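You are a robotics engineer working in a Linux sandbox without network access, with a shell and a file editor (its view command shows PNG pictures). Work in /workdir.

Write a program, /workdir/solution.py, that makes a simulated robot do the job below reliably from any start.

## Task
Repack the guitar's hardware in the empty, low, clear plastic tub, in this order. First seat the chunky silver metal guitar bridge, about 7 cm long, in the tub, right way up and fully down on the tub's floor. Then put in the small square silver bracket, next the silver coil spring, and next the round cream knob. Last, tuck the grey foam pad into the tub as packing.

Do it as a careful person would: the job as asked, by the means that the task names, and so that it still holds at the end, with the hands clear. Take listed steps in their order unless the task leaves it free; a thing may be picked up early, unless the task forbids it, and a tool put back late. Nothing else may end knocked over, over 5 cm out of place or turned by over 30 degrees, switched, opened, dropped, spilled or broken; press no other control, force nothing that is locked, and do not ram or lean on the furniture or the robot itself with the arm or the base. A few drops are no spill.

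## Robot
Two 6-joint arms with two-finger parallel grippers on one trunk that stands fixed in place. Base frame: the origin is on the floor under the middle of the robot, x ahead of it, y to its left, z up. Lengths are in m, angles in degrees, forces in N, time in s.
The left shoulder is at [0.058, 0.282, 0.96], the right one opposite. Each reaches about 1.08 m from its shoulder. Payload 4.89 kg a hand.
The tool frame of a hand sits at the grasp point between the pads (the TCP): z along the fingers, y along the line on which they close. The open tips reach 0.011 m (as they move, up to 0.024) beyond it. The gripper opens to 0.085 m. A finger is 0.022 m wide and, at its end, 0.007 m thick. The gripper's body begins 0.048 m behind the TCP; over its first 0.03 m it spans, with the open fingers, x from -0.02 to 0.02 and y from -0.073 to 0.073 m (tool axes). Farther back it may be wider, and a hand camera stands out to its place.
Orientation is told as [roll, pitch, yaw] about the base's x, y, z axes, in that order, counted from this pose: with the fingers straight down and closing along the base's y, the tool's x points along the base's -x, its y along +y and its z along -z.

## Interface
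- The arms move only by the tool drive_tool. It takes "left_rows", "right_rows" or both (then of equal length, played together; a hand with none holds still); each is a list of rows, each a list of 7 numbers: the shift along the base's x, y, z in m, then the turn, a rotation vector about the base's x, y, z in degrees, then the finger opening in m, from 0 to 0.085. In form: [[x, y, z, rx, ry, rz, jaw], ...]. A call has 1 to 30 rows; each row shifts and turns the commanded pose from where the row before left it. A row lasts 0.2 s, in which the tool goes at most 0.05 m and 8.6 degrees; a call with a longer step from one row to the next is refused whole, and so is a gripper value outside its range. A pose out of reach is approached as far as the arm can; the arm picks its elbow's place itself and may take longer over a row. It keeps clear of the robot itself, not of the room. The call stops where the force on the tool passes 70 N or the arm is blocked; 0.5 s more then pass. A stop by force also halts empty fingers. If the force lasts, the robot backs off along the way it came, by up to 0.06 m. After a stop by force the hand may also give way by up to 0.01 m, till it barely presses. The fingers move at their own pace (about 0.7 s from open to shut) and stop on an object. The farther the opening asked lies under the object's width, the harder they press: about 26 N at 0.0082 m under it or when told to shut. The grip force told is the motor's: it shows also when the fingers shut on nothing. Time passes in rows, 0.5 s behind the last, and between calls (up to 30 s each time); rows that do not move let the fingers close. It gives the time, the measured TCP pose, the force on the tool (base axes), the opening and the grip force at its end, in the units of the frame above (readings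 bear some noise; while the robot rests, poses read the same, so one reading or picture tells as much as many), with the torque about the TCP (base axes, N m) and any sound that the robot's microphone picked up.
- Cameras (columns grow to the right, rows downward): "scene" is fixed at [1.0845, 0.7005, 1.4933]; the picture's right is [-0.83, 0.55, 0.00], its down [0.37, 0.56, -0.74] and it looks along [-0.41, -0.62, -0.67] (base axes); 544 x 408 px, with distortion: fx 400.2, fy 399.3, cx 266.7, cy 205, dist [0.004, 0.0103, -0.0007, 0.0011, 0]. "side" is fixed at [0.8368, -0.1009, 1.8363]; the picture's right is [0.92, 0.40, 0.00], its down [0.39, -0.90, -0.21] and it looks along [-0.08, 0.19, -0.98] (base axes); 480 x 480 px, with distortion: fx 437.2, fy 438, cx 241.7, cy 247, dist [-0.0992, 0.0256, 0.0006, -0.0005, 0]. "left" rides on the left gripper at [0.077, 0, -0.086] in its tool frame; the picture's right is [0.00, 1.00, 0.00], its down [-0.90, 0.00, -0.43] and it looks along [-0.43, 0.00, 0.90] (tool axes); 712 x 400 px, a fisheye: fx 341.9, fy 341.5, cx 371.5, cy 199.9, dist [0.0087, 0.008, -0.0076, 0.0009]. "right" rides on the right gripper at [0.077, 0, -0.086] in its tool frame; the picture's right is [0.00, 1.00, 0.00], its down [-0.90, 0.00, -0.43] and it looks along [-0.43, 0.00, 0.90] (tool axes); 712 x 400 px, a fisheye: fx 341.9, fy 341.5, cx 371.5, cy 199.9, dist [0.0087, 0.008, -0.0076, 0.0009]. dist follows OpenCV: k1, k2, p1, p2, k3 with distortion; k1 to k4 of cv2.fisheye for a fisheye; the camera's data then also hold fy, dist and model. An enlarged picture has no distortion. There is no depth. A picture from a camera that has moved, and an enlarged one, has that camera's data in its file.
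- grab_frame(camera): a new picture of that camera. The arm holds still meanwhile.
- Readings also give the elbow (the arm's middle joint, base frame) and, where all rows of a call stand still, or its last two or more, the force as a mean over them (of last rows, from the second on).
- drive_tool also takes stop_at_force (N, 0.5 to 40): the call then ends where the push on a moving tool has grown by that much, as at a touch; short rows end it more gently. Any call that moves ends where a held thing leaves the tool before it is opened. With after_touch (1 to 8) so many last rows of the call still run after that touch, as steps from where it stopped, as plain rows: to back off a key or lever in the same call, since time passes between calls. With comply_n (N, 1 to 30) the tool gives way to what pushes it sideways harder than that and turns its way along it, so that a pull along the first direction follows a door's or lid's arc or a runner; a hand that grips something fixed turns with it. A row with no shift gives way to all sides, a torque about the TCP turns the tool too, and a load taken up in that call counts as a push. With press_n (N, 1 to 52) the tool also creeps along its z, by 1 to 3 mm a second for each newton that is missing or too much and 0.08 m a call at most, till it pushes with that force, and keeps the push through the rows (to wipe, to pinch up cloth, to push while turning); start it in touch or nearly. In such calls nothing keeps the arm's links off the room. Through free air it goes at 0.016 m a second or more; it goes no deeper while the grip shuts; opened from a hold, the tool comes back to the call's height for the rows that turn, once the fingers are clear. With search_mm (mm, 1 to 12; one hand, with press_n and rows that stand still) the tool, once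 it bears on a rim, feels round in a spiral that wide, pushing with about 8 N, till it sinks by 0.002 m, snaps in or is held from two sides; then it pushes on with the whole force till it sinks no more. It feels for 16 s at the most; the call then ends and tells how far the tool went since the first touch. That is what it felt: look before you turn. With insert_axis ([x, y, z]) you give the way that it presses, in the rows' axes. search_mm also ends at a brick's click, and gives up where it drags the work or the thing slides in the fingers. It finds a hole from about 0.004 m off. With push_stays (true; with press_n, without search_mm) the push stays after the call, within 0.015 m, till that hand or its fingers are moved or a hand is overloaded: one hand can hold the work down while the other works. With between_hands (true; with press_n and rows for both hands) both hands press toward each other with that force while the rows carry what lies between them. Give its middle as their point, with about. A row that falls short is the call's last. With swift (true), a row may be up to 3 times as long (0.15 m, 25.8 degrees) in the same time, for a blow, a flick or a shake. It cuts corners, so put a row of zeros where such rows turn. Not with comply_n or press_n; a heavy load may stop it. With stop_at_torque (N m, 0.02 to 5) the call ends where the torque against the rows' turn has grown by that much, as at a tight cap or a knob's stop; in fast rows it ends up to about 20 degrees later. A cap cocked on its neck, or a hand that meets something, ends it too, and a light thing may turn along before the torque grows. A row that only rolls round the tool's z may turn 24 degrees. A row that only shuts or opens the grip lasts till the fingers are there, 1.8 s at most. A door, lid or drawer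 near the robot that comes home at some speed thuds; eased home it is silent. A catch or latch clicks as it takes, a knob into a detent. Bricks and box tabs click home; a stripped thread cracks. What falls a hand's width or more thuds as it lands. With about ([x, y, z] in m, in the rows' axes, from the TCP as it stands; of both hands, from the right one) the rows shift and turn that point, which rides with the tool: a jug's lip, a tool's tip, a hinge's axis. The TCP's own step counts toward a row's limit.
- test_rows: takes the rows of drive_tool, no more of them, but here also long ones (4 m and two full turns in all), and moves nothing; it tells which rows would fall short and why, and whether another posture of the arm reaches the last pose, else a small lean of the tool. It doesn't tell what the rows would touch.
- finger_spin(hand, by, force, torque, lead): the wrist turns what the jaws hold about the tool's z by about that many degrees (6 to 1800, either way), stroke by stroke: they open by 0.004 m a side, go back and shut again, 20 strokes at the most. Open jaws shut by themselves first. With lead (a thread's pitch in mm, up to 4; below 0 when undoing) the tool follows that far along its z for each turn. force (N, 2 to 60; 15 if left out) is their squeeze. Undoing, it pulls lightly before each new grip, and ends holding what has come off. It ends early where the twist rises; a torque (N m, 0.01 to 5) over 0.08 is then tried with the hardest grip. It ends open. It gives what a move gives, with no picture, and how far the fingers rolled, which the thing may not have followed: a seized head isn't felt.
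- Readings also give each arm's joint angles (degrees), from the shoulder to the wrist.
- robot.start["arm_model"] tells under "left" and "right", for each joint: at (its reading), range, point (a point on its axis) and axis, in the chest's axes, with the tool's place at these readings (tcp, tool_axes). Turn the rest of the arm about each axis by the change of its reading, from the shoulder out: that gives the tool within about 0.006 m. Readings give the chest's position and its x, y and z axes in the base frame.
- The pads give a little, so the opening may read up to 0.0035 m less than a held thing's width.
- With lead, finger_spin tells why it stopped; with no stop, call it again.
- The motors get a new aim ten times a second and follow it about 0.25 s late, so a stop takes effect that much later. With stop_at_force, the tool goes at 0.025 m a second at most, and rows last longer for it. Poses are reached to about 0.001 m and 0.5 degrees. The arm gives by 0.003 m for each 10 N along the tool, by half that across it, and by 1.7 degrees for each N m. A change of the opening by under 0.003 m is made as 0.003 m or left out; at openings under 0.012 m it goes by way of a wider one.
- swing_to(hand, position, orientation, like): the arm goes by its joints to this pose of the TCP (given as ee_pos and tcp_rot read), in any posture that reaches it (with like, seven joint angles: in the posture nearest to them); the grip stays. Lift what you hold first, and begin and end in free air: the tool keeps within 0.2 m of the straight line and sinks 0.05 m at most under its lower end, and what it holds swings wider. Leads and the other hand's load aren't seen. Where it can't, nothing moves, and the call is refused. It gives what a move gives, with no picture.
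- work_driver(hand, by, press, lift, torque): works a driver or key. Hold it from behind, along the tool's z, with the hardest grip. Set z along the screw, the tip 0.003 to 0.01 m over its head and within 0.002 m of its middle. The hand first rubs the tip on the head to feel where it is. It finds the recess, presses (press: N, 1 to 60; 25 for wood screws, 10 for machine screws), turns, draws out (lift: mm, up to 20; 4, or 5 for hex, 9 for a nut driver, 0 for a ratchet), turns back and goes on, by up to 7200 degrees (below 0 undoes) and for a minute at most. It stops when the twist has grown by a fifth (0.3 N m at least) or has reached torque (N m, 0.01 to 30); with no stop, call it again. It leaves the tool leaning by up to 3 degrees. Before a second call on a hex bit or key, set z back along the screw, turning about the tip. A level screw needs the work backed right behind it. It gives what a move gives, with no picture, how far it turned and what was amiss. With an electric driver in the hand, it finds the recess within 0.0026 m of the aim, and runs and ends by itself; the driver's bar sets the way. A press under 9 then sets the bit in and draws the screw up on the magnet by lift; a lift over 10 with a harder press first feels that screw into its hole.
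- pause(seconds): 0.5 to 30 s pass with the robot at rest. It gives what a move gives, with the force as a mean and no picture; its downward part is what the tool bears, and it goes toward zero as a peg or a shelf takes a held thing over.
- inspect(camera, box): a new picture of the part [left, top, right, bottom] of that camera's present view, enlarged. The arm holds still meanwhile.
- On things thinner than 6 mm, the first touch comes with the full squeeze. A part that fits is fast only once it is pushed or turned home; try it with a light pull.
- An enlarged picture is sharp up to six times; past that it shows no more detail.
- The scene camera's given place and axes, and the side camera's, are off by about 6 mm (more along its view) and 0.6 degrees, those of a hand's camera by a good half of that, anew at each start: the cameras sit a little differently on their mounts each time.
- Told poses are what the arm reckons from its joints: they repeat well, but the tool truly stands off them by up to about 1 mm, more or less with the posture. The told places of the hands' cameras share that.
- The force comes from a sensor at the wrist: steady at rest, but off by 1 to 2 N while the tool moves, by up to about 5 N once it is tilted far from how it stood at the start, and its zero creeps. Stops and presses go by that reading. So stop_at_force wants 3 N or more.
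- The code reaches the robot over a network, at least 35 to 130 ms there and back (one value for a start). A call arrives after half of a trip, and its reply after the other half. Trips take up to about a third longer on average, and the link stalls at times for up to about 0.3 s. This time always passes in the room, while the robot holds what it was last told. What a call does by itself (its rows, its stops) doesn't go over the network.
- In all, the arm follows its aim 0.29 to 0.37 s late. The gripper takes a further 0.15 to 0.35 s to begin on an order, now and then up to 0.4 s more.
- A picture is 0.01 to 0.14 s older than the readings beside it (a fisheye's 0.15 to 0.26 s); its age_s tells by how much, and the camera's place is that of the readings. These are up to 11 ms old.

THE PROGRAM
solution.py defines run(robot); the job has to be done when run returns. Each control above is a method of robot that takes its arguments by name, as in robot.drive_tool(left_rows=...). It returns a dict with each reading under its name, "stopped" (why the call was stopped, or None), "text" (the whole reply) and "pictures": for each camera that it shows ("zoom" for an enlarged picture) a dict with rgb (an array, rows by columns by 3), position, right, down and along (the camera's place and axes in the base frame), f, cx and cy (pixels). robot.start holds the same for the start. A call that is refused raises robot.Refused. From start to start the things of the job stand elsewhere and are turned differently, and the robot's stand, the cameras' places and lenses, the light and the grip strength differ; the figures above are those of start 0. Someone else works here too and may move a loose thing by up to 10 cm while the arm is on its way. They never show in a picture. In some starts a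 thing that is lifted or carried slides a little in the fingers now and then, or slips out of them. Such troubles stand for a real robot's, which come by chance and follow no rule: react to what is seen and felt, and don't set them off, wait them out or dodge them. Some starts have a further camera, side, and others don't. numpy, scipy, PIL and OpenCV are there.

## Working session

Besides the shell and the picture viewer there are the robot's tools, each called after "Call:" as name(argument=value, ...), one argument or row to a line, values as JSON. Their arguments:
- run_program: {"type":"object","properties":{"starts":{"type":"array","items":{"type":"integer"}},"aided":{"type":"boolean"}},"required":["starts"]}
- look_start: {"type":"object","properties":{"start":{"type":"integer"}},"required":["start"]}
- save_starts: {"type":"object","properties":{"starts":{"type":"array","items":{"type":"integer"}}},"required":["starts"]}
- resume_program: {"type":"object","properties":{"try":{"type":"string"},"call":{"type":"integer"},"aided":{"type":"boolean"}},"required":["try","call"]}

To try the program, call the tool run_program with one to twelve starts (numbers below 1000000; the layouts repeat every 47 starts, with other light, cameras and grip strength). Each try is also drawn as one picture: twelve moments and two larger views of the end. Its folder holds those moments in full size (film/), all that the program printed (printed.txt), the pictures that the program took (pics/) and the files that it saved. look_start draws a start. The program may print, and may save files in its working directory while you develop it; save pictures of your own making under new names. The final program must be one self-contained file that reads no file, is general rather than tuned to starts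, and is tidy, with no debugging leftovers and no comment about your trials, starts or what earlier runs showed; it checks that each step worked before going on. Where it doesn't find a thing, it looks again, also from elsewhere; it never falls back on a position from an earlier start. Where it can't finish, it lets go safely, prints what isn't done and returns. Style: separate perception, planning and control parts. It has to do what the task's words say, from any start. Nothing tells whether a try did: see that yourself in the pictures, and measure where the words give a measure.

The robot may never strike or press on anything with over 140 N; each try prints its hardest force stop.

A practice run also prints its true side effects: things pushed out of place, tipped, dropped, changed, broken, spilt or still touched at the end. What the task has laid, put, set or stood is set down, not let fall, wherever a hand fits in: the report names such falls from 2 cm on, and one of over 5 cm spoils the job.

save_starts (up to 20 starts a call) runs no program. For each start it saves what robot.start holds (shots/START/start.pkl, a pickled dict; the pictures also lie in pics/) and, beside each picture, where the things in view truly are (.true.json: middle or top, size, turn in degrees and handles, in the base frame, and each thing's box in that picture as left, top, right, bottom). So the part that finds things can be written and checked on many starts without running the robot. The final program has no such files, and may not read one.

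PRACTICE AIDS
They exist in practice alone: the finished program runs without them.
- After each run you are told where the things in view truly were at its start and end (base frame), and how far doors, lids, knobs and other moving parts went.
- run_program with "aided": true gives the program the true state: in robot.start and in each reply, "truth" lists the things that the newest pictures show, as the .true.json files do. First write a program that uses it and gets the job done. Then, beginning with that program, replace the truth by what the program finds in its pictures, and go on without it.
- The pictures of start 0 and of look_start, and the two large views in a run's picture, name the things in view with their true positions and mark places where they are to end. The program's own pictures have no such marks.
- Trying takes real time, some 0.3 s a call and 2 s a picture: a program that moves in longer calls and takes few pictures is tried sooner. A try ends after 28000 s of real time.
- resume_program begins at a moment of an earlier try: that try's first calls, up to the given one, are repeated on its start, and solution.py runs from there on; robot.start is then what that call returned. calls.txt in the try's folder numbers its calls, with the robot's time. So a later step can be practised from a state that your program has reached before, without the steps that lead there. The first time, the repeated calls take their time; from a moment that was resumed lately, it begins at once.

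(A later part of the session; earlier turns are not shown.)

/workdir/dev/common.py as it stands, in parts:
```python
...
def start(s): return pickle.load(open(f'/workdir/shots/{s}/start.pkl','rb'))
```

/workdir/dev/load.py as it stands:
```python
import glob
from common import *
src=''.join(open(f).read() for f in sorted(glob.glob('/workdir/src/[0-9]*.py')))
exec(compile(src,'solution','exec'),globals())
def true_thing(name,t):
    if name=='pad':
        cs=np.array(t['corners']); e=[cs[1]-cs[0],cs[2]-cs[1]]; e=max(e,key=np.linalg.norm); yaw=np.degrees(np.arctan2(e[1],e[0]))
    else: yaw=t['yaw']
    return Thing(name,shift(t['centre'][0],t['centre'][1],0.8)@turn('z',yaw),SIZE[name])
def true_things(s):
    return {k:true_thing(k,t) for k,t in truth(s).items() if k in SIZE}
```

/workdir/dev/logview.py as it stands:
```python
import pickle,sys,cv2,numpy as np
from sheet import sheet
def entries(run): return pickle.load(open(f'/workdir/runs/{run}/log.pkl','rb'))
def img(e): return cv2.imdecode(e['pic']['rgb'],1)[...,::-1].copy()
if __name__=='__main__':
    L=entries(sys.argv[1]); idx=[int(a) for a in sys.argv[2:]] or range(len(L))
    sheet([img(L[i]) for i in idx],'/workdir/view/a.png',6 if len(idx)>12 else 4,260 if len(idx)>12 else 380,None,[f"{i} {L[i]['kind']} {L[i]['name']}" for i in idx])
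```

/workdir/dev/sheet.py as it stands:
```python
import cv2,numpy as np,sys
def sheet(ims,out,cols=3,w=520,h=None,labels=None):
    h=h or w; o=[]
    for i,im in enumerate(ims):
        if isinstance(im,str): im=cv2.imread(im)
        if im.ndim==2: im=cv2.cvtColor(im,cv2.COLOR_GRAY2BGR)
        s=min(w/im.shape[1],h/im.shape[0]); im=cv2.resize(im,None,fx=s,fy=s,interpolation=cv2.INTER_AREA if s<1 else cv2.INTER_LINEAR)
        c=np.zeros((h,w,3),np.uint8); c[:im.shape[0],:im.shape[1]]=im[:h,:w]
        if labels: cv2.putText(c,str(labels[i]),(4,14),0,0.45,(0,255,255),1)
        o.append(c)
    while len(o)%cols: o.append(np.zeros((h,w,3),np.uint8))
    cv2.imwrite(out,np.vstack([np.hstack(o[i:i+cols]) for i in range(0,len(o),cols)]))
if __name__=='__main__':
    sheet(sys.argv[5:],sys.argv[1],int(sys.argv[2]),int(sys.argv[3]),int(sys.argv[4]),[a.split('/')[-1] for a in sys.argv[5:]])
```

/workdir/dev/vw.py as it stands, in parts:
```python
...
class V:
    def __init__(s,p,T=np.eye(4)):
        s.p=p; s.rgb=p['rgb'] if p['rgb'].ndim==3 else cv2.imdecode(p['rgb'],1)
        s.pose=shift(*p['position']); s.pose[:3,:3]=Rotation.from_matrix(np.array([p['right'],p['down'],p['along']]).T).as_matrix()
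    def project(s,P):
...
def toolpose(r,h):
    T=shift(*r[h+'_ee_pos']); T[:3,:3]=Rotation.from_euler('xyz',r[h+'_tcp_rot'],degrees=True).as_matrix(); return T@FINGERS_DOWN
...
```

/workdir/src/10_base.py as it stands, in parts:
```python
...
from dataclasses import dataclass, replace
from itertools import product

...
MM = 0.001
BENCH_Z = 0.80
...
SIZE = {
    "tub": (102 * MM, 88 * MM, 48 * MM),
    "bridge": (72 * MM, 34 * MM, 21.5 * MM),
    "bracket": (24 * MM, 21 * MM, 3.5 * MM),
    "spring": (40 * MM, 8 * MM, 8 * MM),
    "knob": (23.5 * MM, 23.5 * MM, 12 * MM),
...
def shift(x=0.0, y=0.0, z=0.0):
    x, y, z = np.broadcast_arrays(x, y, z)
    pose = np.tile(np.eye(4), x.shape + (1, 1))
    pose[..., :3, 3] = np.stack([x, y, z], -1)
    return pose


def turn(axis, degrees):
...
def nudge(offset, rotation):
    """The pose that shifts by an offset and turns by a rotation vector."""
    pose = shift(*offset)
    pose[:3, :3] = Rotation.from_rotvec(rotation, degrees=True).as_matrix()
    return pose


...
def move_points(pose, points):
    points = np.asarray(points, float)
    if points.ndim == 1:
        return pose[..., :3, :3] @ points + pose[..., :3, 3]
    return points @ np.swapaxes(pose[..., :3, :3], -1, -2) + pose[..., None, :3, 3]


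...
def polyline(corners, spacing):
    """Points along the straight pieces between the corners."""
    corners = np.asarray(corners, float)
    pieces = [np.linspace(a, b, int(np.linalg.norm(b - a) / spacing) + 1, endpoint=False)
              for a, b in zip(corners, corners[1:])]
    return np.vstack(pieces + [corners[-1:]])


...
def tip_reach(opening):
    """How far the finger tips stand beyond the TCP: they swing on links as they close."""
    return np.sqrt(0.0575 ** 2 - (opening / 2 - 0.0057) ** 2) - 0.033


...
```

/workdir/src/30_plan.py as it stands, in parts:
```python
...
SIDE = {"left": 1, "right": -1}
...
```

View /workdir/view/a.png

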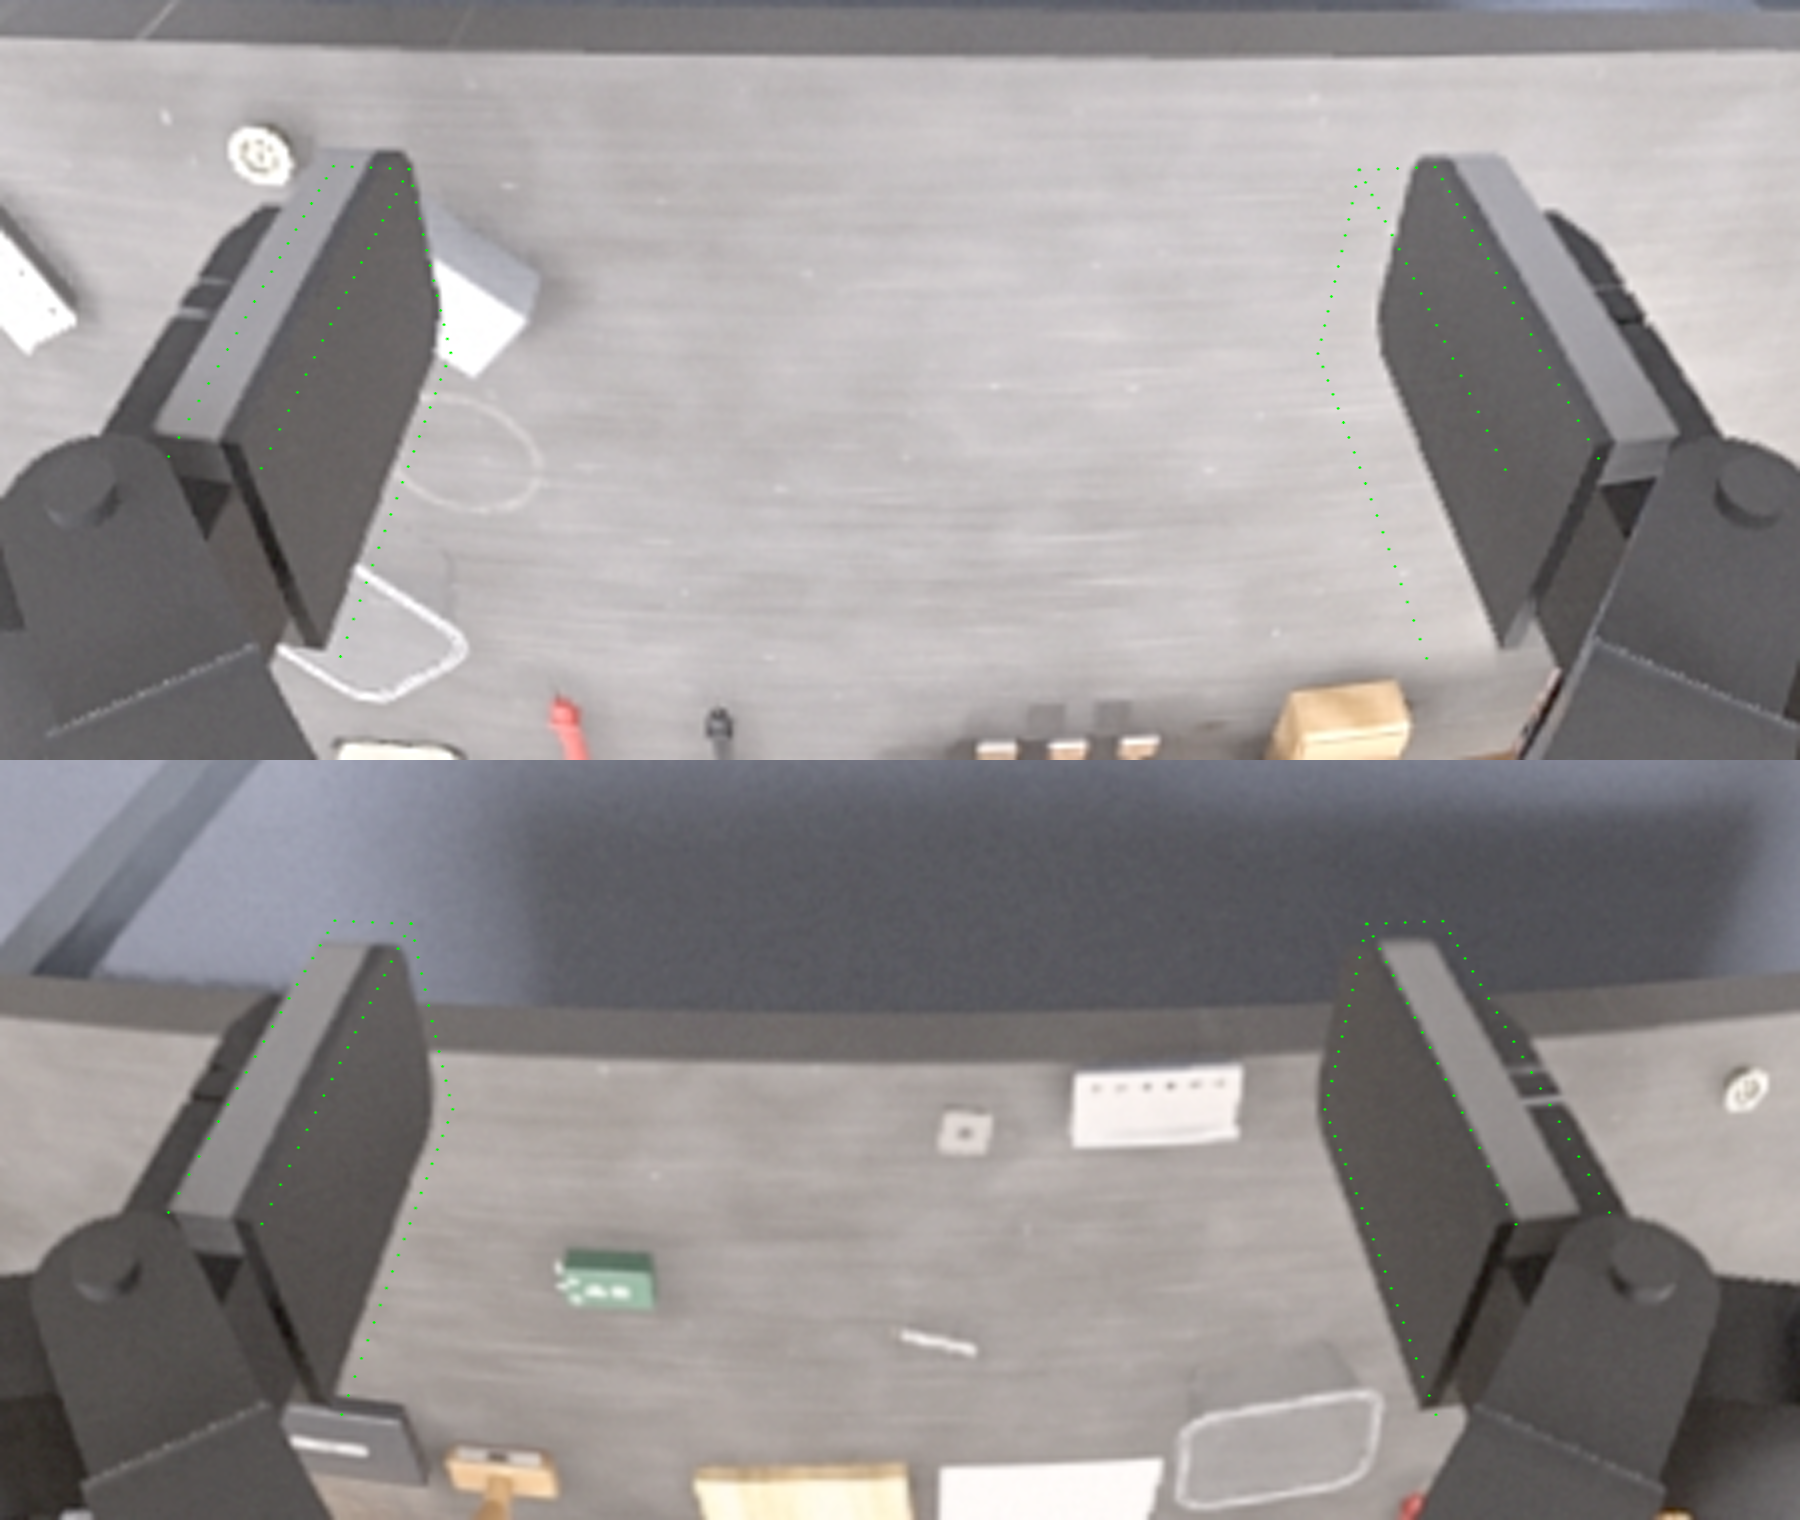

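```bash
cd /workdir; cat > src/20_see.py <<'E'


# ======================================================================================
# Perception
# ======================================================================================

FAINT = 0.04   # a change of log brightness per pixel below which an edge hardly counts


def unit(vectors):
    return vectors / np.maximum(np.linalg.norm(vectors, axis=-1, keepdims=True), 1e-12)


def sample(image, pixels):
    """The image's values at pixels given as rows by columns by 2; zero outside it."""
    return cv2.remap(image, np.clip(pixels, -9, 9999).astype(np.float32), None, cv2.INTER_LINEAR)


class View:
    """A picture with its camera, whose x points to the right, y down and z along its view."""

    def __init__(self, rgb, pose, lens, clear=None):
        self.rgb, self.pose, self.lens = rgb.astype(np.float32), pose, lens
        self.clear = np.ones(rgb.shape[:2], np.float32) if clear is None else clear

    @classmethod
    def of(cls, picture, mount=np.eye(4)):
        pose = shift(*picture["position"])
        pose[:3, :3] = Rotation.from_matrix(np.array([picture["right"], picture["down"], picture["along"]]).T).as_matrix()
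        return cls(picture["rgb"], pose @ mount, picture)

    @property
    def place(self):
        return self.pose[:3, 3]

    def project(self, points):
        x, y, z = np.moveaxis((points - self.place) @ self.pose[:3, :3], -1, 0)
        x, y = x / np.maximum(z, 1e-3), y / np.maximum(z, 1e-3)
        r2, k = np.maximum(x * x + y * y, 1e-12), self.lens.get("dist")
        if self.lens.get("model") == "fisheye":
            angle = np.arctan(np.sqrt(r2))
            gain = angle * np.polyval([*k[::-1], 1], angle ** 2) / np.sqrt(r2)
            x, y = x * gain, y * gain
        elif k is not None:
            gain = np.polyval([k[4], k[1], k[0], 1], np.minimum(r2, 1.5))
            x, y = x * gain + 2 * k[2] * x * y + k[3] * (r2 + 2 * x * x), y * gain + 2 * k[3] * x * y + k[2] * (r2 + 2 * y * y)
        return np.stack([self.lens["f"] * x + self.lens["cx"], self.lens.get("fy", self.lens["f"]) * y + self.lens["cy"]], -1)

    def pixel_size(self, point):
        """The length that one pixel covers at a point."""
        return (point - self.place) @ self.pose[:3, 2] / self.lens["f"] if "model" not in self.lens \
            else np.linalg.norm(point - self.place) / self.lens["f"]

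    def shows(self, points):
        return sample(self.clear, self.project(points)[None])[0] > 0.99

    def hide(self, points):
        """Leaves out what lies behind the hull of the points."""
        hull = cv2.convexHull(np.rint(np.clip(self.project(points), -5000, 5000)).astype(np.int32))
        cv2.fillConvexPoly(self.clear, hull, 0)

    def from_above(self, middle, half, cell):
        """A level rectangle as the camera would see it if it looked straight down from its place."""
        nx, ny = np.broadcast_to(np.ceil(np.divide(half, cell)).astype(int), 2)
        x, y = np.meshgrid(np.arange(-nx, nx + 1), np.arange(ny, -ny - 1, -1))
        pixels = self.project(middle + cell * np.stack([x, y, 0 * x], -1))
        smooth = cv2.GaussianBlur(self.rgb, None, max(0.35 * cell / self.pixel_size(middle), 0.1))
        dx, dy, dz = (self.place - middle) / cell
        return View(sample(smooth, pixels), shift(*self.place) @ turn("x", 180), {"f": dz, "cx": nx + dx, "cy": ny - dy},
                    sample(self.clear, pixels))

    @cached_property
    def slopes(self):
        """The gradient of the log brightness."""
        shade = cv2.GaussianBlur(np.log(self.rgb.mean(-1) + 10), None, 0.7)
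        slopes = np.dstack([cv2.Sobel(shade, cv2.CV_32F, *order, scale=1 / 8) for order in ((1, 0), (0, 1))])
        return slopes * (cv2.erode(self.clear, np.ones((5, 5))) > 0.99)[..., None]

    @cached_property
    def edges(self):
        """The gradient, at about unit length wherever there is a clear edge."""
        return self.slopes / np.sqrt(np.sum(self.slopes ** 2, -1, keepdims=True) + FAINT ** 2)


class Outline:
    """The edges by which a shape is known: lines, each with its bright side on its left as one looks at it.

    A line with a radius stands for the right-hand side of a round rod along it.
    """

    def __init__(self, *lines):
        lines = [line if isinstance(line, tuple) else (line, 0.0) for line in lines]
        self.points = np.vstack([(line[1:] + line[:-1]) / 2 for line, _ in lines])
        self.tangents = np.vstack([unit(np.diff(line, axis=0)) for line, _ in lines])
        self.radii = np.concatenate([np.full(len(line) - 1, radius) for line, radius in lines])
        self.parts = np.concatenate([np.full(len(line) - 1, i) for i, (line, _) in enumerate(lines)])

    def trace(self, view, pose):
        """Where the edges lie in a view, and the directions toward their bright sides."""
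        points, tangents = move_points(pose, self.points), self.tangents @ pose[:3, :3].T
        points = points - self.radii[:, None] * unit(np.cross(view.place - points, tangents))
        pixels = view.project(points)
        along = unit(view.project(points + 0.1 * MM * tangents) - pixels)
        return pixels, along[:, ::-1] * [1, -1]

    def probe(self, view, pose, reach):
        """For each point: how far off, in pixels, the best edge within reach lies, and how clear it is."""
        pixels, normals = self.trace(view, pose)
        steps = np.arange(-np.ceil(reach) - 1, np.ceil(reach) + 1.1, 0.5)
        found = sample(view.slopes, pixels[:, None] + steps[:, None] * normals[:, None])
        slope = np.sum(found * normals[:, None], -1)
        clarity = np.maximum(slope, 0) ** 3 / (np.sum(found ** 2, -1) + FAINT ** 2) ** 1.5
        before, here, after = slope[:, :-2], slope[:, 1:-1], slope[:, 2:]
        merit = ((here > before) & (here >= after)) * clarity[:, 1:-1] * np.exp(-0.5 * (steps[1:-1] / reach) ** 2)
        rows, best = np.arange(len(pixels)), merit.argmax(1)
        between = (after - before)[rows, best] / np.maximum(2 * (2 * here - before - after)[rows, best], 1e-6)
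        return steps[best + 1] + 0.5 * np.clip(between, -0.5, 0.5), np.where(merit.any(1), clarity[rows, best + 1], 0)

    def fit(self, view, pose, free, reaches=(4, 3, 2, 1.5)):
        """Moves the pose until the outline lies on the picture's edges.

        The rows of free are the ways in which it may move: a shift and a rotation vector, in its own frame.
        """
        for reach in reaches:
            pixels, normals = self.trace(view, pose)
            offsets, clarity = self.probe(view, pose, reach)
            effects = np.stack([np.sum((self.trace(view, pose @ nudge(way[:3], way[3:]))[0] - pixels) * normals, -1)
                                for way in free], -1)
            amounts = np.zeros(len(free))
            for spread in (reach, reach / 2, reach / 3, reach / 3):
                weighted = effects.T * clarity / (1 + ((effects @ amounts - offsets) / spread) ** 2)
                amounts = np.linalg.solve(weighted @ effects + 0.05 * np.eye(len(free)), weighted @ offsets)
            way = amounts @ free
            pose = pose @ nudge(way[:3], way[3:])
        return pose

    def score(self, view, pose, reach=1.5):
        """How much of the outline shows as an edge, from 0 to 1; what is hidden counts little."""
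        offsets, clarity = self.probe(view, pose, reach)
        clear = sample(view.clear, self.trace(view, pose)[0][None])[0] > 0.99
        return np.sum(clarity * (np.abs(offsets) < reach)) / (clear.sum() + 0.15 * (~clear).sum())

    def search(self, view, pose, yaws, count):
        """The best places for the outline in a view from above: (pose, score) pairs, level with the given pose."""
        top = pose[:3, 3] + [0, 0, np.median(move_points(pose, self.points)[:, 2]) - pose[2, 3]]
        cell, origin = view.pixel_size(top), view.project(top)
        traces = [self.trace(view, shift(*pose[:3, 3]) @ turn("z", yaw) @ shift(*-pose[:3, 3]) @ pose) for yaw in yaws]
        half = int(max(np.abs(pixels - origin).max() for pixels, _ in traces)) + 2
        edges = cv2.copyMakeBorder(view.edges, half, half, half, half, cv2.BORDER_CONSTANT)
        scores = []
        for pixels, normals in traces:
            stencil = np.zeros((2 * half + 1, 2 * half + 1, 2), np.float32)
            np.add.at(stencil, tuple(np.rint(pixels - origin + half).astype(int).T[::-1]), normals / len(normals))
            scores.append(cv2.matchTemplate(edges, stencil, cv2.TM_CCORR))
        best, which = np.max(scores, 0), np.argmax(scores, 0)
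        rows, columns = np.nonzero(best == ndimage.maximum_filter(best, max(half // 2, 3)))
        hits = []
        for i in np.argsort(-best[rows, columns])[:count]:
            place = pose[:3, 3] + [cell * (columns[i] - origin[0]), cell * (origin[1] - rows[i]), 0]
            hits.append((shift(*place) @ turn("z", yaws[which[rows[i], columns[i]]]) @ shift(*-pose[:3, 3]) @ pose,
                         best[rows[i], columns[i]]))
        return hits


WAYS = np.diag([MM, MM, MM, 1, 1, 1])
SLIDING, SHIFTING = WAYS[[0, 1, 5]], WAYS[:3]
E
sed -i 's/^from itertools import product/from functools import cached_property\nfrom itertools import product/' src/10_base.py
cd dev; cat > fing.py <<'E'
from vw import *
CAM=shift(0.0772,0,-0.0860)@np.array([[0,-.90286,-.42993,0],[1,0,0,0],[0,-.42993,.90286,0],[0,0,0,1]])
def finger_outline(w,g):
    tip=tip_reach(w)/MM+g['tip']; h=w/2/MM+g['h']; lines=[]
    for sy in (1,-1):
        L=[[(-11,h,tip-35),(-11,h,tip-3)],[(-8,h,tip),(8,h,tip)],[(11,h+1,tip),(11,h+g['t']-.5,tip)],
           [(11,h+g['s'],tip-35),(11,h+g['s'],tip-2)],[(11,h+g['t'],tip-8),(11,h+g['t'],tip-35)]]
        for i,l in enumerate(L):
            p=polyline(l,1)*[1,sy,1]*MM
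            if i>=3: p=p
            lines.append(p if sy>0 else p[::-1])
    return Outline(*lines)
if __name__=='__main__':
    g=dict(tip=0,h=0,t=7.5,s=1)
    A=[]
    for s in range(60):
        st=start(s)
        for h in ('left','right'):
            v=View.of(st['pictures'][h]); A.append((np.linalg.inv(toolpose(st,h))@v.pose)[:3,3])
    print(np.mean(A,0),np.std(A,0))
    for r in ('009_start17','009_start6','009_start34'):
      print([ (np.linalg.inv(e['tool'])@View.of({**e['pic'],'rgb':np.zeros((2,2,3))}).pose)[:3,3].round(4).tolist() for e in entries(r) if e['kind']=='close'][:5])
    st=start(17); v=View.of(st['pictures']['left']); T=v.pose@np.linalg.inv(CAM); o=finger_outline(0.0852,g)
    u,n=o.trace(v,T); im=cv2.resize(v.rgb[210:400,150:600,::-1].astype(np.uint8),None,fx=3,fy=3)
    for a,b in zip(u[::3],n[::3]):
        a=(a-[150,210])*3; cv2.line(im,tuple(a.astype(int)),tuple((a+8*b).astype(int)),(0,255,0)); cv2.circle(im,tuple(a.astype(int)),1,(0,0,255))
    cv2.imwrite('../view/a.png',im)
E
python fing.py
```

```text
[ 7.67516676e-02  4.46769982e-05 -8.62814832e-02] [0.00059404 0.0005461  0.00041481]
[[0.0771, 0.0006, -0.0862], [0.0768, 0.0006, -0.0862], [0.0767, 0.0006, -0.0863], [0.0771, -0.0003, -0.0865], [0.0772, 0.0003, -0.0862]]
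[[0.0763, -0.0008, -0.0862], [0.0763, -0.0013, -0.0861], [0.0761, -0.0009, -0.0861], [0.0774, -0.0001, -0.0867], [0.0768, -0.0012, -0.0864]]
[[0.0769, 0.0005, -0.0863], [0.0772, -0.0, -0.0866], [0.0771, 0.0002, -0.0863], [0.0771, -0.0001, -0.0862], [0.0771, -0.0001, -0.0862]]
```

View /workdir/view/a.png

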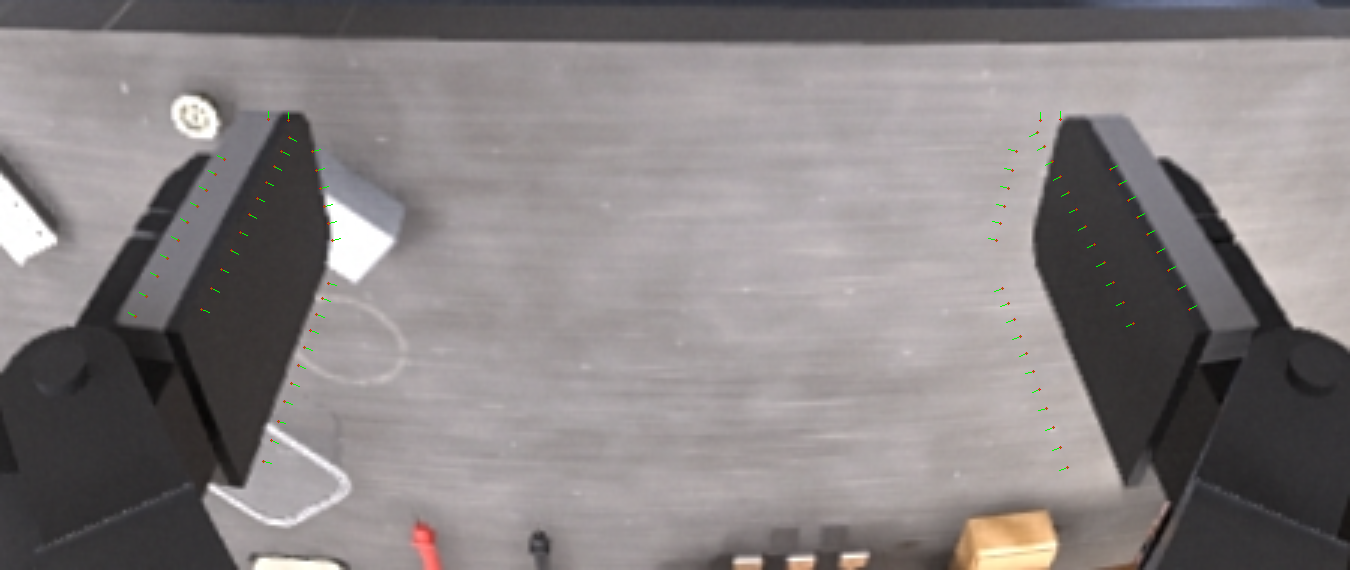

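```bash
cd /workdir; python - <<'E'
s=open('src/20_see.py').read()
s=s.replace("""        points, tangents = move_points(pose, self.points), self.tangents @ pose[:3, :3].T
""","""        points, tangents = move_points(pose, self.points), self.tangents @ np.swapaxes(pose[..., :3, :3], -1, -2)
""").replace("along[:, ::-1] * [1, -1]","along[..., ::-1] * [1, -1]")
s=s.replace("""    def probe(self""","""    def best_of(self, view, poses):
        \"\"\"The one of the poses at which the outline best follows the picture's edges.\"\"\"
        pixels, normals = self.trace(view, poses)
        return poses[np.sum(sample(view.edges, pixels) * normals, (1, 2)).argmax()]

    def probe(self""")
open('src/20_see.py','w').write(s)
E
cd dev; cat > fing2.py <<'E'
from fing import *
import time
g=dict(tip=0,h=0,t=7.5,s=1)
R=[];P=[];S=[]
grid=np.array(list(product(np.arange(-10,10.1,1),np.arange(-10,10.1,1),np.arange(-12,12.1,2))))*MM
t=time.time()
for s in range(60):
    st=start(s)
    for h in ('left','right'):
        v=View.of(st['pictures'][h]); T0=v.pose@np.linalg.inv(CAM); o=finger_outline(0.0852,g)
        T=o.best_of(v,shift(*(grid@v.pose[:3,:3].T).T)@T0)
        T=o.fit(v,T,SHIFTING); off,cl=o.probe(v,T,3)
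        R.append([np.median(off[o.parts==i]) for i in range(10)]+[np.median(cl[o.parts==i]) for i in range(10)]); P.append((np.linalg.inv(T0)@T)[:3,3]/MM); S.append(o.score(v,T))
print(time.time()-t)
np.set_printoptions(precision=2,suppress=True,linewidth=150)
print(np.median(R,0)); print(np.percentile(R,10,0));print(np.percentile(R,90,0)); print(np.mean(P,0),np.std(P,0),np.abs(P).max(0)); print(np.sort(S)[:20],np.median(S))
E
python fing2.py
```

```text
37.55356025695801
[-0.22 -0.12 -1.52 -0.03 -0.04 -0.15  0.02 -1.22  0.   -1.12  0.03  0.02  0.02  0.04  0.06  0.97  0.95  0.06  0.12  0.01]
[-2.21 -2.12 -3.35 -2.59 -3.34 -0.95 -1.43 -2.82 -2.8  -3.64  0.    0.    0.    0.    0.    0.    0.    0.    0.    0.  ]
[0.35 0.59 1.67 0.79 0.44 0.21 0.26 1.56 0.98 1.76 0.98 0.97 0.85 0.96 0.97 0.98 0.97 0.8  0.69 0.96]
[-1.   -0.6   2.11] [5.23 2.85 5.14] [11.39  7.31 11.86]
[0.25 0.25 0.27 0.28 0.3  0.3  0.3  0.31 0.31 0.31 0.31 0.31 0.32 0.32 0.32 0.32 0.32 0.32 0.33 0.33] 0.3816927734524289
```

```bash
cd /workdir/dev; cat >> vw.py <<'E'
def draw(v,o,T,k=2,pad=20,gamma=0.7,reach=1.5,box=None):
    u,n=o.trace(v,T); off,cl=o.probe(v,T,reach); H,W=v.rgb.shape[:2]
    if box is None: box=[int(np.clip(a,0,m)) for a,m in zip((u[:,0].min()-pad,u[:,1].min()-pad,u[:,0].max()+pad,u[:,1].max()+pad),(W-2,H-2,W,H))]
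    im=(255*(v.rgb[...,::-1]/255.)**gamma*(0.6+0.4*v.clear[...,None])).astype(np.uint8)[box[1]:max(box[3],box[1]+2),box[0]:max(box[2],box[0]+2)]
    if k>20: k=k/max(im.shape[:2])
    im=cv2.resize(im,None,fx=k,fy=k,interpolation=cv2.INTER_CUBIC)
    for a,f,c in zip((u-box[:2]+.5)*k-.5,off,cl): cv2.circle(im,(int(a[0]*16),int(a[1]*16)),12,(0,255,0) if c>.5 and abs(f)<reach else (0,0,255),-1,cv2.LINE_AA,4)
    return im
E
cat > fing3.py <<'E'
from fing import *
g=dict(tip=0,h=0,t=7.5,s=1)
grid=np.array(list(product(np.arange(-10,10.1,1),np.arange(-10,10.1,1),np.arange(-12,12.1,2))))*MM
ims=[]
for s in (17,34,2):
    st=start(s)
    for h in ('left','right'):
        v=View.of(st['pictures'][h]); T0=v.pose@np.linalg.inv(CAM); o=finger_outline(0.0852,g)
        T=o.best_of(v,shift(*(grid@v.pose[:3,:3].T).T)@T0); print((np.linalg.inv(T0)@T)[:3,3]/MM)
        T=o.fit(v,T,SHIFTING);print((np.linalg.inv(T0)@T)[:3,3]/MM); ims.append(draw(v,o,T,2,box=[150,210,600,400]))
sheet(ims,'../view/a.png',2,900,380)
E
python fing3.py
```

```text
[ 1.76272  4.      -1.37579]
[1.66133267 4.67424531 0.0333276 ]
[ 7.09388 -3.      -3.26751]
[ 4.49733337 -3.42639767 -2.77195478]
[ 9.71646000e+00 -2.77555756e-14 -6.44902000e+00]
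[ 9.84775503  0.4124701  -6.4749577 ]
[ 5.28816  1.      -4.12737]
[ 4.74874811  0.99576487 -4.71540272]
[ 5.28816 -2.      -4.12737]
[ 4.74178839 -2.32408258 -3.56307402]
[ 5.28816  4.      -4.12737]
[ 4.57153781  4.27243404 -4.83268155]
```

View /workdir/view/a.png

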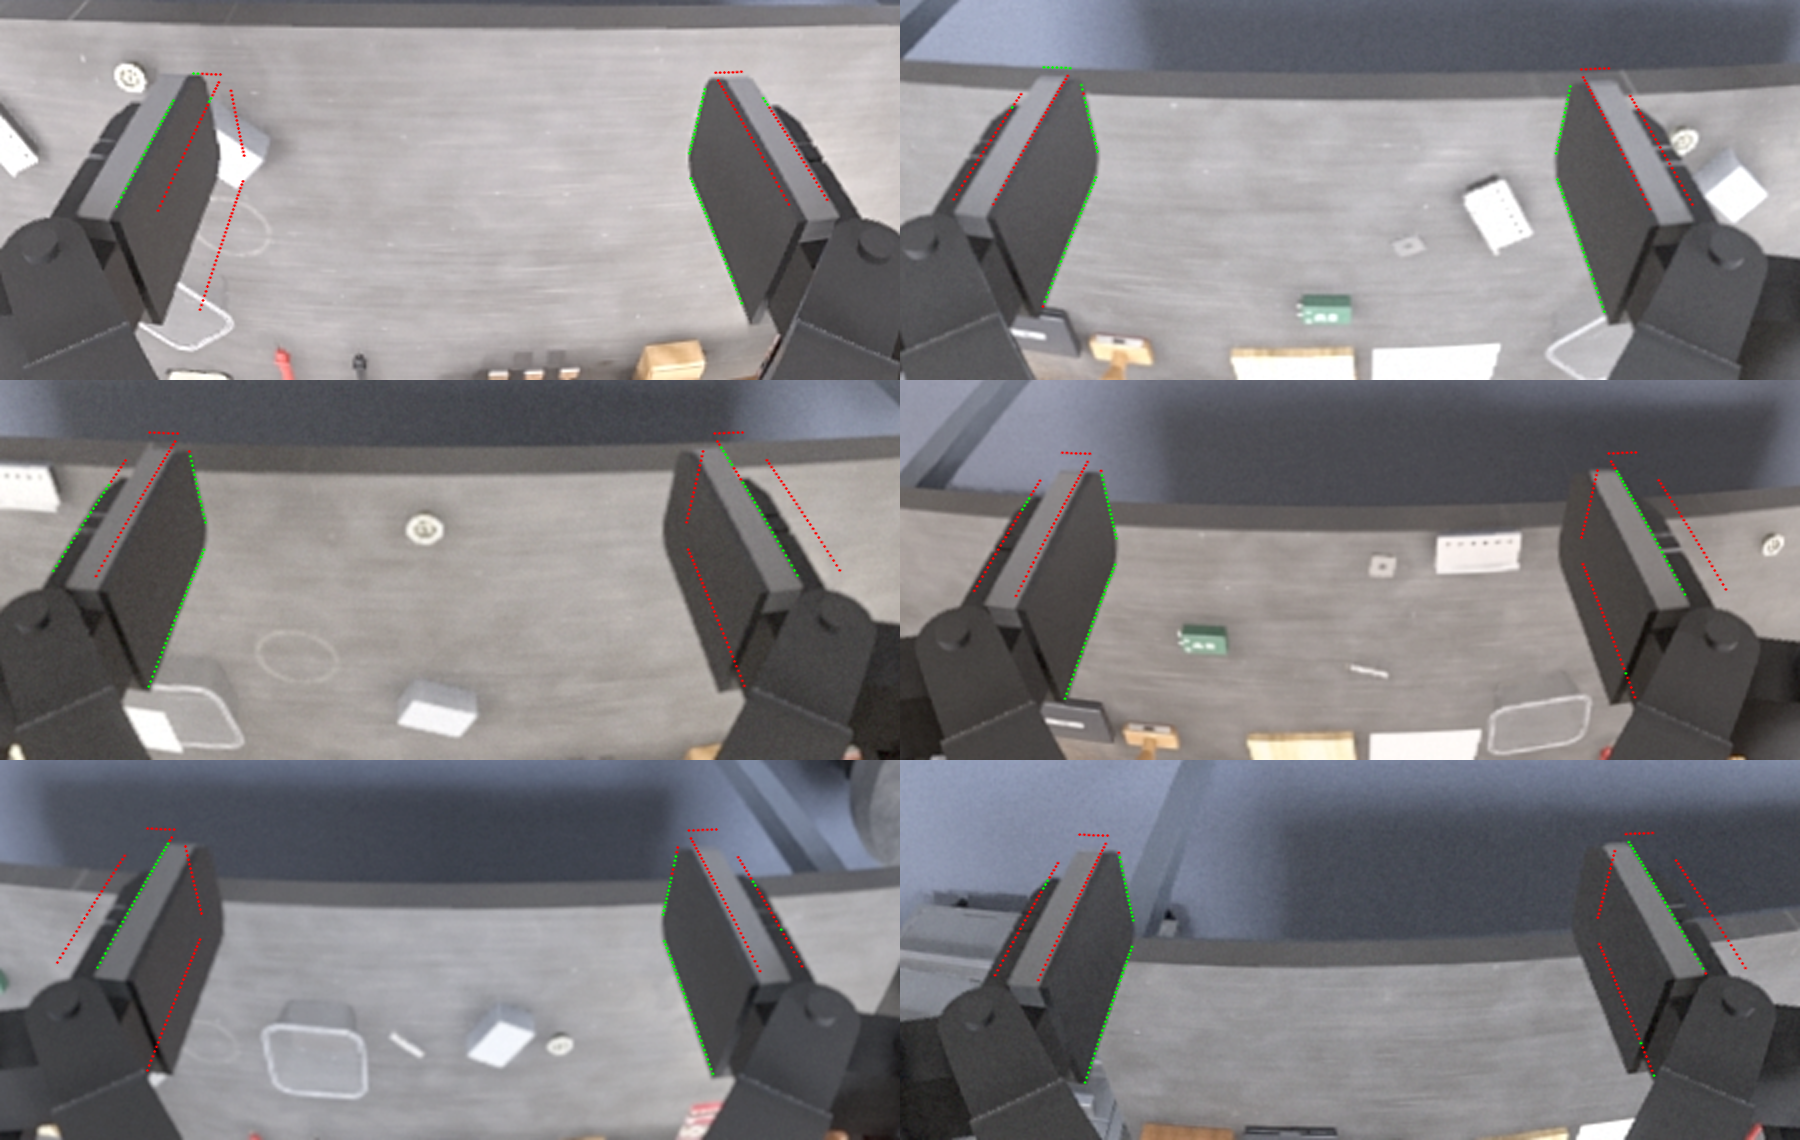

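```bash
cd /workdir/dev; cat > fing4.py <<'E'
from fing import *
def fo(w,g):
    tip=tip_reach(w)/MM+g['tip']; h=w/2/MM+g['h']; lines=[]; x=g['x']
    for sy in (1,-1):
        L=[[(-x,h,tip-34),(-x,h,tip-3)],[(-8,h,tip),(8,h,tip)],[(x,h+1,tip+g['e']),(x,h+g['t']-1,tip+g['e'])],
           [(x,h+g['s'],tip-2),(x,h+g['s'],tip-35)],[(x,h+g['t'],tip-35),(x,h+g['t'],tip-8)],[(x,h+g['s']+.5,tip-g['l']),(x,h+g['t']-.5,tip-g['l'])]]
        for i,l in enumerate(L):
            p=polyline(l,1 if i not in (2,5) else .4)*[1,sy,1]*MM
            lines.append(p if sy>0 else p[::-1])
    return Outline(*lines)
g=dict(tip=-.5,h=0.6,t=6.5,s=1.2,x=11,e=0,l=37.5)
grid=np.array(list(product(np.arange(-9,9.1,1),np.arange(-9,9.1,1),np.arange(-10,10.1,2))))*MM
np.set_printoptions(precision=2,suppress=True,linewidth=150)
Vs=[View.of(start(s)['pictures'][h]) for s in range(60) for h in ('left','right')]
for v in Vs: v.slopes; 
Ts=[None]*len(Vs)
for it in range(5):
    o=fo(0.0852,g); rows=[];P=[];S=[];C=[]
    keys=list(g); A=np.zeros((len(keys),)*2); b=np.zeros(len(keys)); 
    for i,v in enumerate(Vs):
        T0=v.pose@np.linalg.inv(CAM)
        if it in (0,2): Ts[i]=o.best_of(v,shift(*(grid@v.pose[:3,:3].T).T)@T0); del v.edges
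        T=Ts[i]=o.fit(v,Ts[i],SHIFTING); off,cl=o.probe(v,T,2.5); u,n=o.trace(v,T); d=(np.linalg.inv(T0)@T)[:3,3]/MM
        P.append(d); S.append(o.score(v,T)); C.append([np.median(cl[o.parts==k]) for k in range(6)])
        J=[]
        for k in keys:
            o2=fo(0.0852,{**g,k:g[k]+1e-4}); 
            J.append(np.sum((o2.trace(v,T)[0]-u)*n,-1)/1e-4 if len(o2.points)==len(o.points) else 0*off)
        J=np.array(J).T; K=np.array([np.sum((o.trace(v,T@nudge(w[:3],w[3:]))[0]-u)*n,-1) for w in SHIFTING]).T
        w=cl/(1+(off/1.0)**2)/0.5**2/10
        H=(K.T*w)@K+np.eye(3)/2.5**2; B=(J.T*w)@K; gk=(K.T*w)@off-d/2.5**2
        A+=(J.T*w)@J-B@np.linalg.solve(H,B.T); b+=(J.T*w)@off-B@np.linalg.solve(H,gk)
    A[4,4]+=1e6
    x=np.linalg.solve(A+np.eye(len(keys)),b)
    print({k:round(float(v),2) for k,v in g.items()},np.mean(P,0),np.std(P,0),np.sort(S)[:6],np.median(S),np.median(C,0))
    g={k:g[k]+dx+0.0013 for k,dx in zip(keys,x)}
sheet([draw(Vs[i],o,Ts[i],2,box=[150,210,600,400]) for i in list(np.argsort(S)[:4])+[0,1]],'../view/a.png',2,900,380)
E
python fing4.py
```

```text
{'tip': -0.5, 'h': 0.6, 't': 6.5, 's': 1.2, 'x': 11.0, 'e': 0.0, 'l': 37.5} [ 0.13 -0.3   1.13] [2.41 2.07 4.19] [0.7  0.72 0.72 0.73 0.73 0.74] 0.8176675889873106 [0.98 0.97 0.01 0.96 0.97 0.96]
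{'tip': 0.45, 'h': 0.39, 't': 6.62, 's': 1.3, 'x': 11.0, 'e': -0.28, 'l': 37.66} [ 0.33 -0.31  0.05] [2.41 2.06 4.19] [0.71 0.72 0.73 0.73 0.74 0.74] 0.8172853858304203 [0.98 0.97 0.01 0.96 0.97 0.96]
{'tip': 0.6, 'h': 0.4, 't': 6.64, 's': 1.31, 'x': 11.0, 'e': -0.48, 'l': 37.77} [ 0.31 -0.31 -0.16] [2.41 2.06 4.21] [0.71 0.71 0.72 0.72 0.73 0.74] 0.8131564048013509 [0.98 0.97 0.01 0.96 0.97 0.96]
{'tip': 0.54, 'h': 0.4, 't': 6.64, 's': 1.31, 'x': 11.0, 'e': -0.77, 'l': 37.84} [ 0.3  -0.31  0.06] [2.41 2.06 4.18] [0.71 0.71 0.72 0.72 0.73 0.73] 0.8149624325402894 [0.98 0.97 0.01 0.96 0.97 0.96]
{'tip': 0.63, 'h': 0.4, 't': 6.64, 's': 1.31, 'x': 11.01, 'e': -1.22, 'l': 37.86} [ 0.3  -0.31  0.13] [2.41 2.06 4.14] [0.72 0.73 0.74 0.74 0.74 0.75] 0.8156288936463082 [0.98 0.97 0.05 0.96 0.97 0.96]
```

View /workdir/view/a.png

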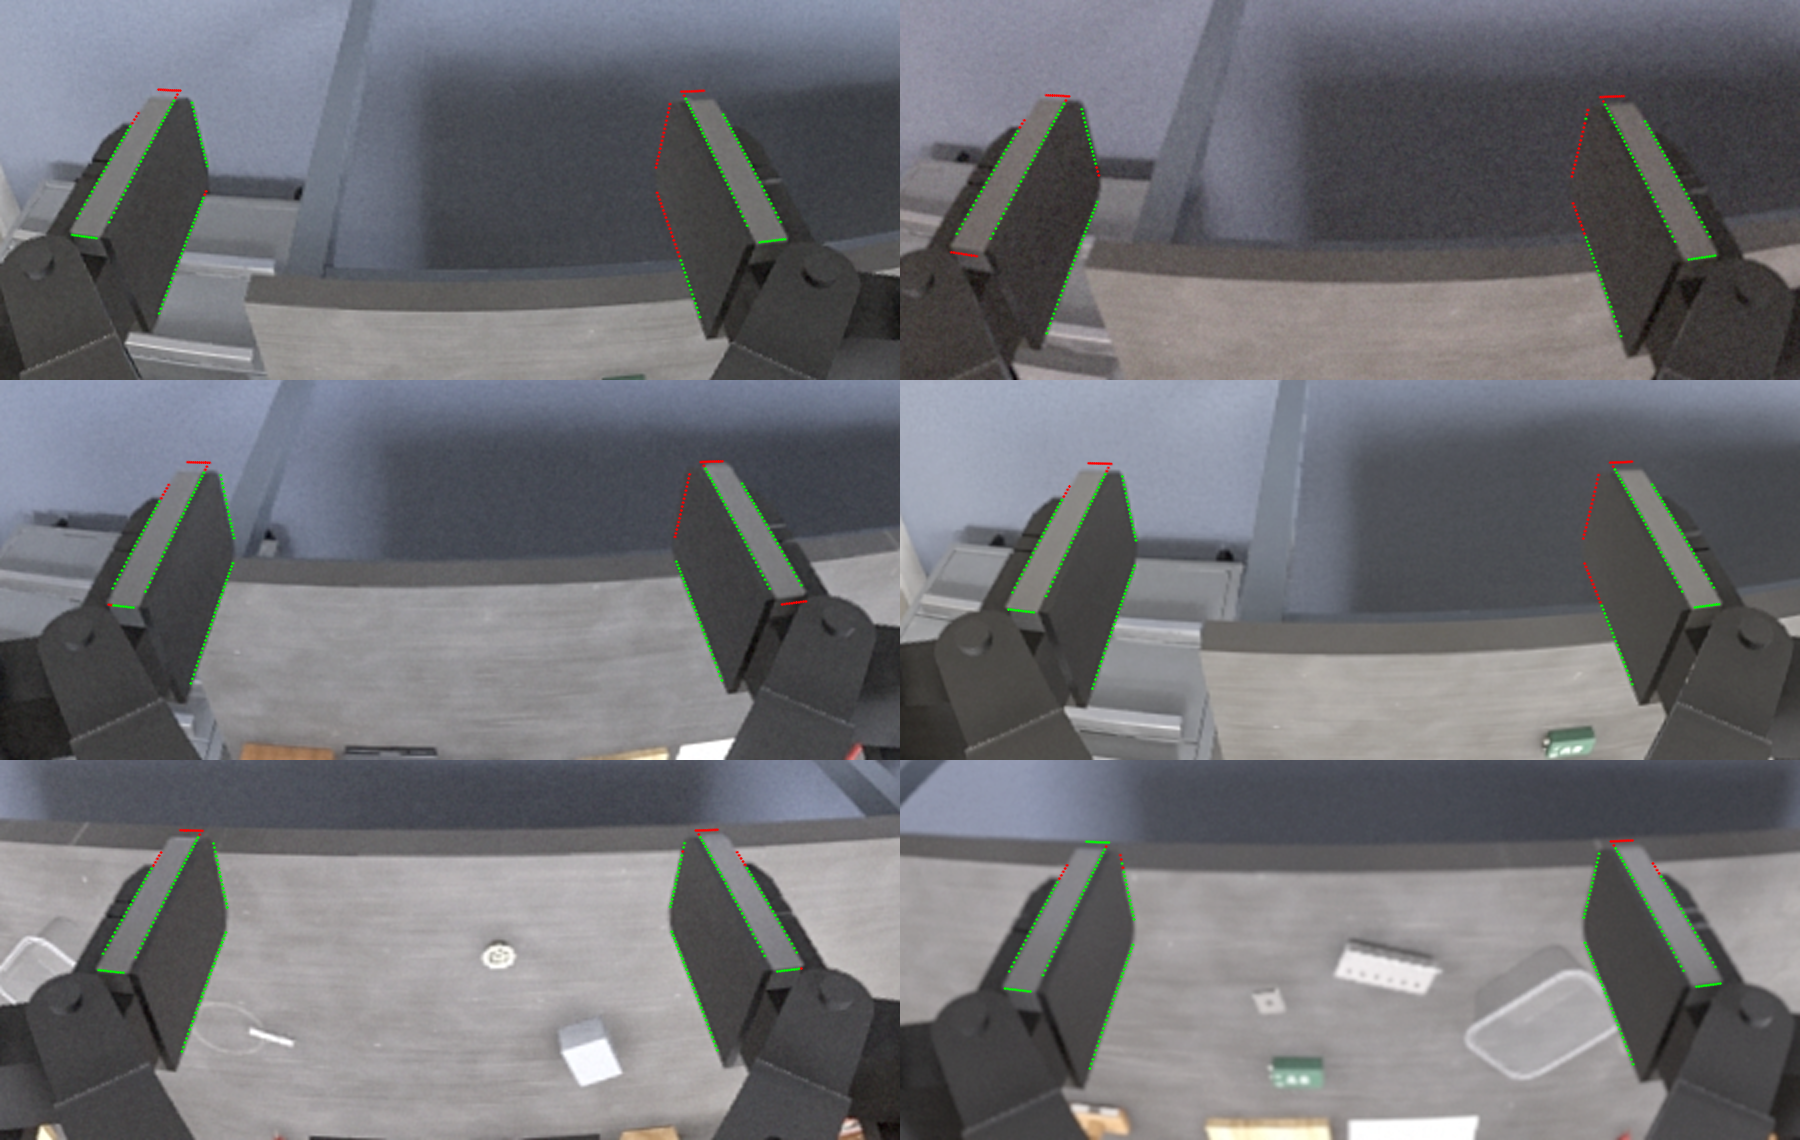

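```bash
cd /workdir; cat >> src/20_see.py <<'E'


def circle(x, y, z, radius, spacing):
    """Points on a level circle, anticlockwise."""
    angles = np.linspace(0, 2 * np.pi, max(int(2 * np.pi * radius / spacing), 8) + 1)
    return np.stack([x + radius * np.cos(angles), y + radius * np.sin(angles), z + 0 * angles], -1)


def finger_outline(opening):
    """The dark pads and their lighter side faces, as the hand's camera sees them."""
    pieces = [[(-11, 0.4, 34), (-11, 0.4, 3)], [(-8, 0.4, -0.4), (8, 0.4, -0.4)], [(11, 1.7, 2), (11, 1.7, 35)],
              [(11, 7, 35), (11, 7, 10)], [(11, 2, 37.4), (11, 6.5, 37.4)]]
    lines = [polyline([(x, opening / 2 / MM + y, tip_reach(opening) / MM - s) for x, y, s in piece], 1) * MM for piece in pieces]
    return Outline(*lines, *(line[::-1] * [1, -1, 1] for line in lines))


def calibrate_mount(picture, tool, opening):
    """How a hand's camera truly sits against its told place, from where its picture shows the fingers."""
    view, outline = View.of(picture), finger_outline(opening)
    offsets = np.array(list(product(range(-9, 10), range(-9, 10), range(-14, 15, 2)))) * MM @ view.pose[:3, :3].T
    seen = outline.fit(view, outline.best_of(view, shift(*offsets.T) @ tool), SHIFTING)
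    if outline.score(view, seen) < 0.55:
        return np.eye(4)
    return np.linalg.inv(view.pose) @ tool @ np.linalg.inv(seen) @ view.pose
E
cd dev; cat > data.py <<'E'
from vw import *
import functools
RUNS=['008_start0','008_start1','009_start34','009_start40','009_start17','009_start14','009_start41','009_start6']
@functools.cache
def mount(s,h):
    st=start(s); return calibrate_mount(st['pictures'][h],toolpose(st,h),st[h+'_grip_width'])
def ev(e,s):
    p={**e['pic'],'rgb':cv2.imdecode(e['pic']['rgb'],1)}
    return View.of(p,mount(s,e['cam']) if e['cam'] in SIDE else np.eye(4))
def tpose(name,t):
    if name=='pad':
        cs=np.array(t['corners']); e=max([cs[1]-cs[0],cs[2]-cs[1]],key=np.linalg.norm); yaw=np.degrees(np.arctan2(e[1],e[0]))
    else: yaw=t['yaw']
    c=t['centre']; z=c[2]-SIZE[name][2]/2
    return shift(c[0],c[1],BENCH_Z if z<.802 else z)@turn('z',yaw)
def looks(kind,name,runs=RUNS):
    for r in runs:
        s=int(r.split('start')[1])
        for i,e in enumerate(entries(r)):
            if e['kind']==kind and e['name']==name and name in e['truth']: yield r,i,e,ev(e,s),tpose(name,e['truth'][name])
E
cat > geo0.py <<'E'
from data import *
ims=[]
def grid(im,half,cell):
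    im=im.copy(); n=im.shape[0]//2
    for k in range(-int(half/MM)//5*5,int(half/MM)+1,5):
        p=int(round(n+k*MM/cell)); c=(0,255,255) if k==0 else (0,160,0)
        im[p:p+1,::3]=c; im[::3,p:p+1]=c
    return im
for name,z,half in (('bridge',13.5,42),('bracket',3.5,16),('knob',12,16),('tub',48,58),('spring',4,26),('pad',28,35)):
    for k,(r,i,e,v,T) in enumerate([l for l in looks('close',name,RUNS[4:7]) if not l[2]['held']]):
        if k>=2: break
        cell=half*MM/220; g=np.arange(-220,221)*cell; x,y=np.meshgrid(g,-g)
        im=sample(v.rgb,v.project(move_points(T,np.stack([x,y,0*x+z*MM],-1).reshape(-1,3))).reshape(441,441,2))[...,::-1].astype(np.uint8)
        ims.append(grid(im,half*MM,cell)); print(name,move_points(np.linalg.inv(T),v.place).round(3))
sheet(ims,'../view/a.png',4,441)
E
python geo0.py
```

```text
bridge [ 0.11  -0.004  0.125]
bridge [-0.116  0.003  0.13 ]
bracket [-0.098  0.003  0.146]
bracket [-0.107  0.003  0.12 ]
knob [ 0.103 -0.004  0.146]
knob [ 0.049 -0.09   0.158]
tub [-0.108  0.003  0.137]
tub [-0.126  0.01   0.146]
spring [-0.105  0.002  0.138]
spring [0.004 0.11  0.14 ]
pad [ 0.112 -0.003  0.127]
pad [ 0.117 -0.003  0.131]
```

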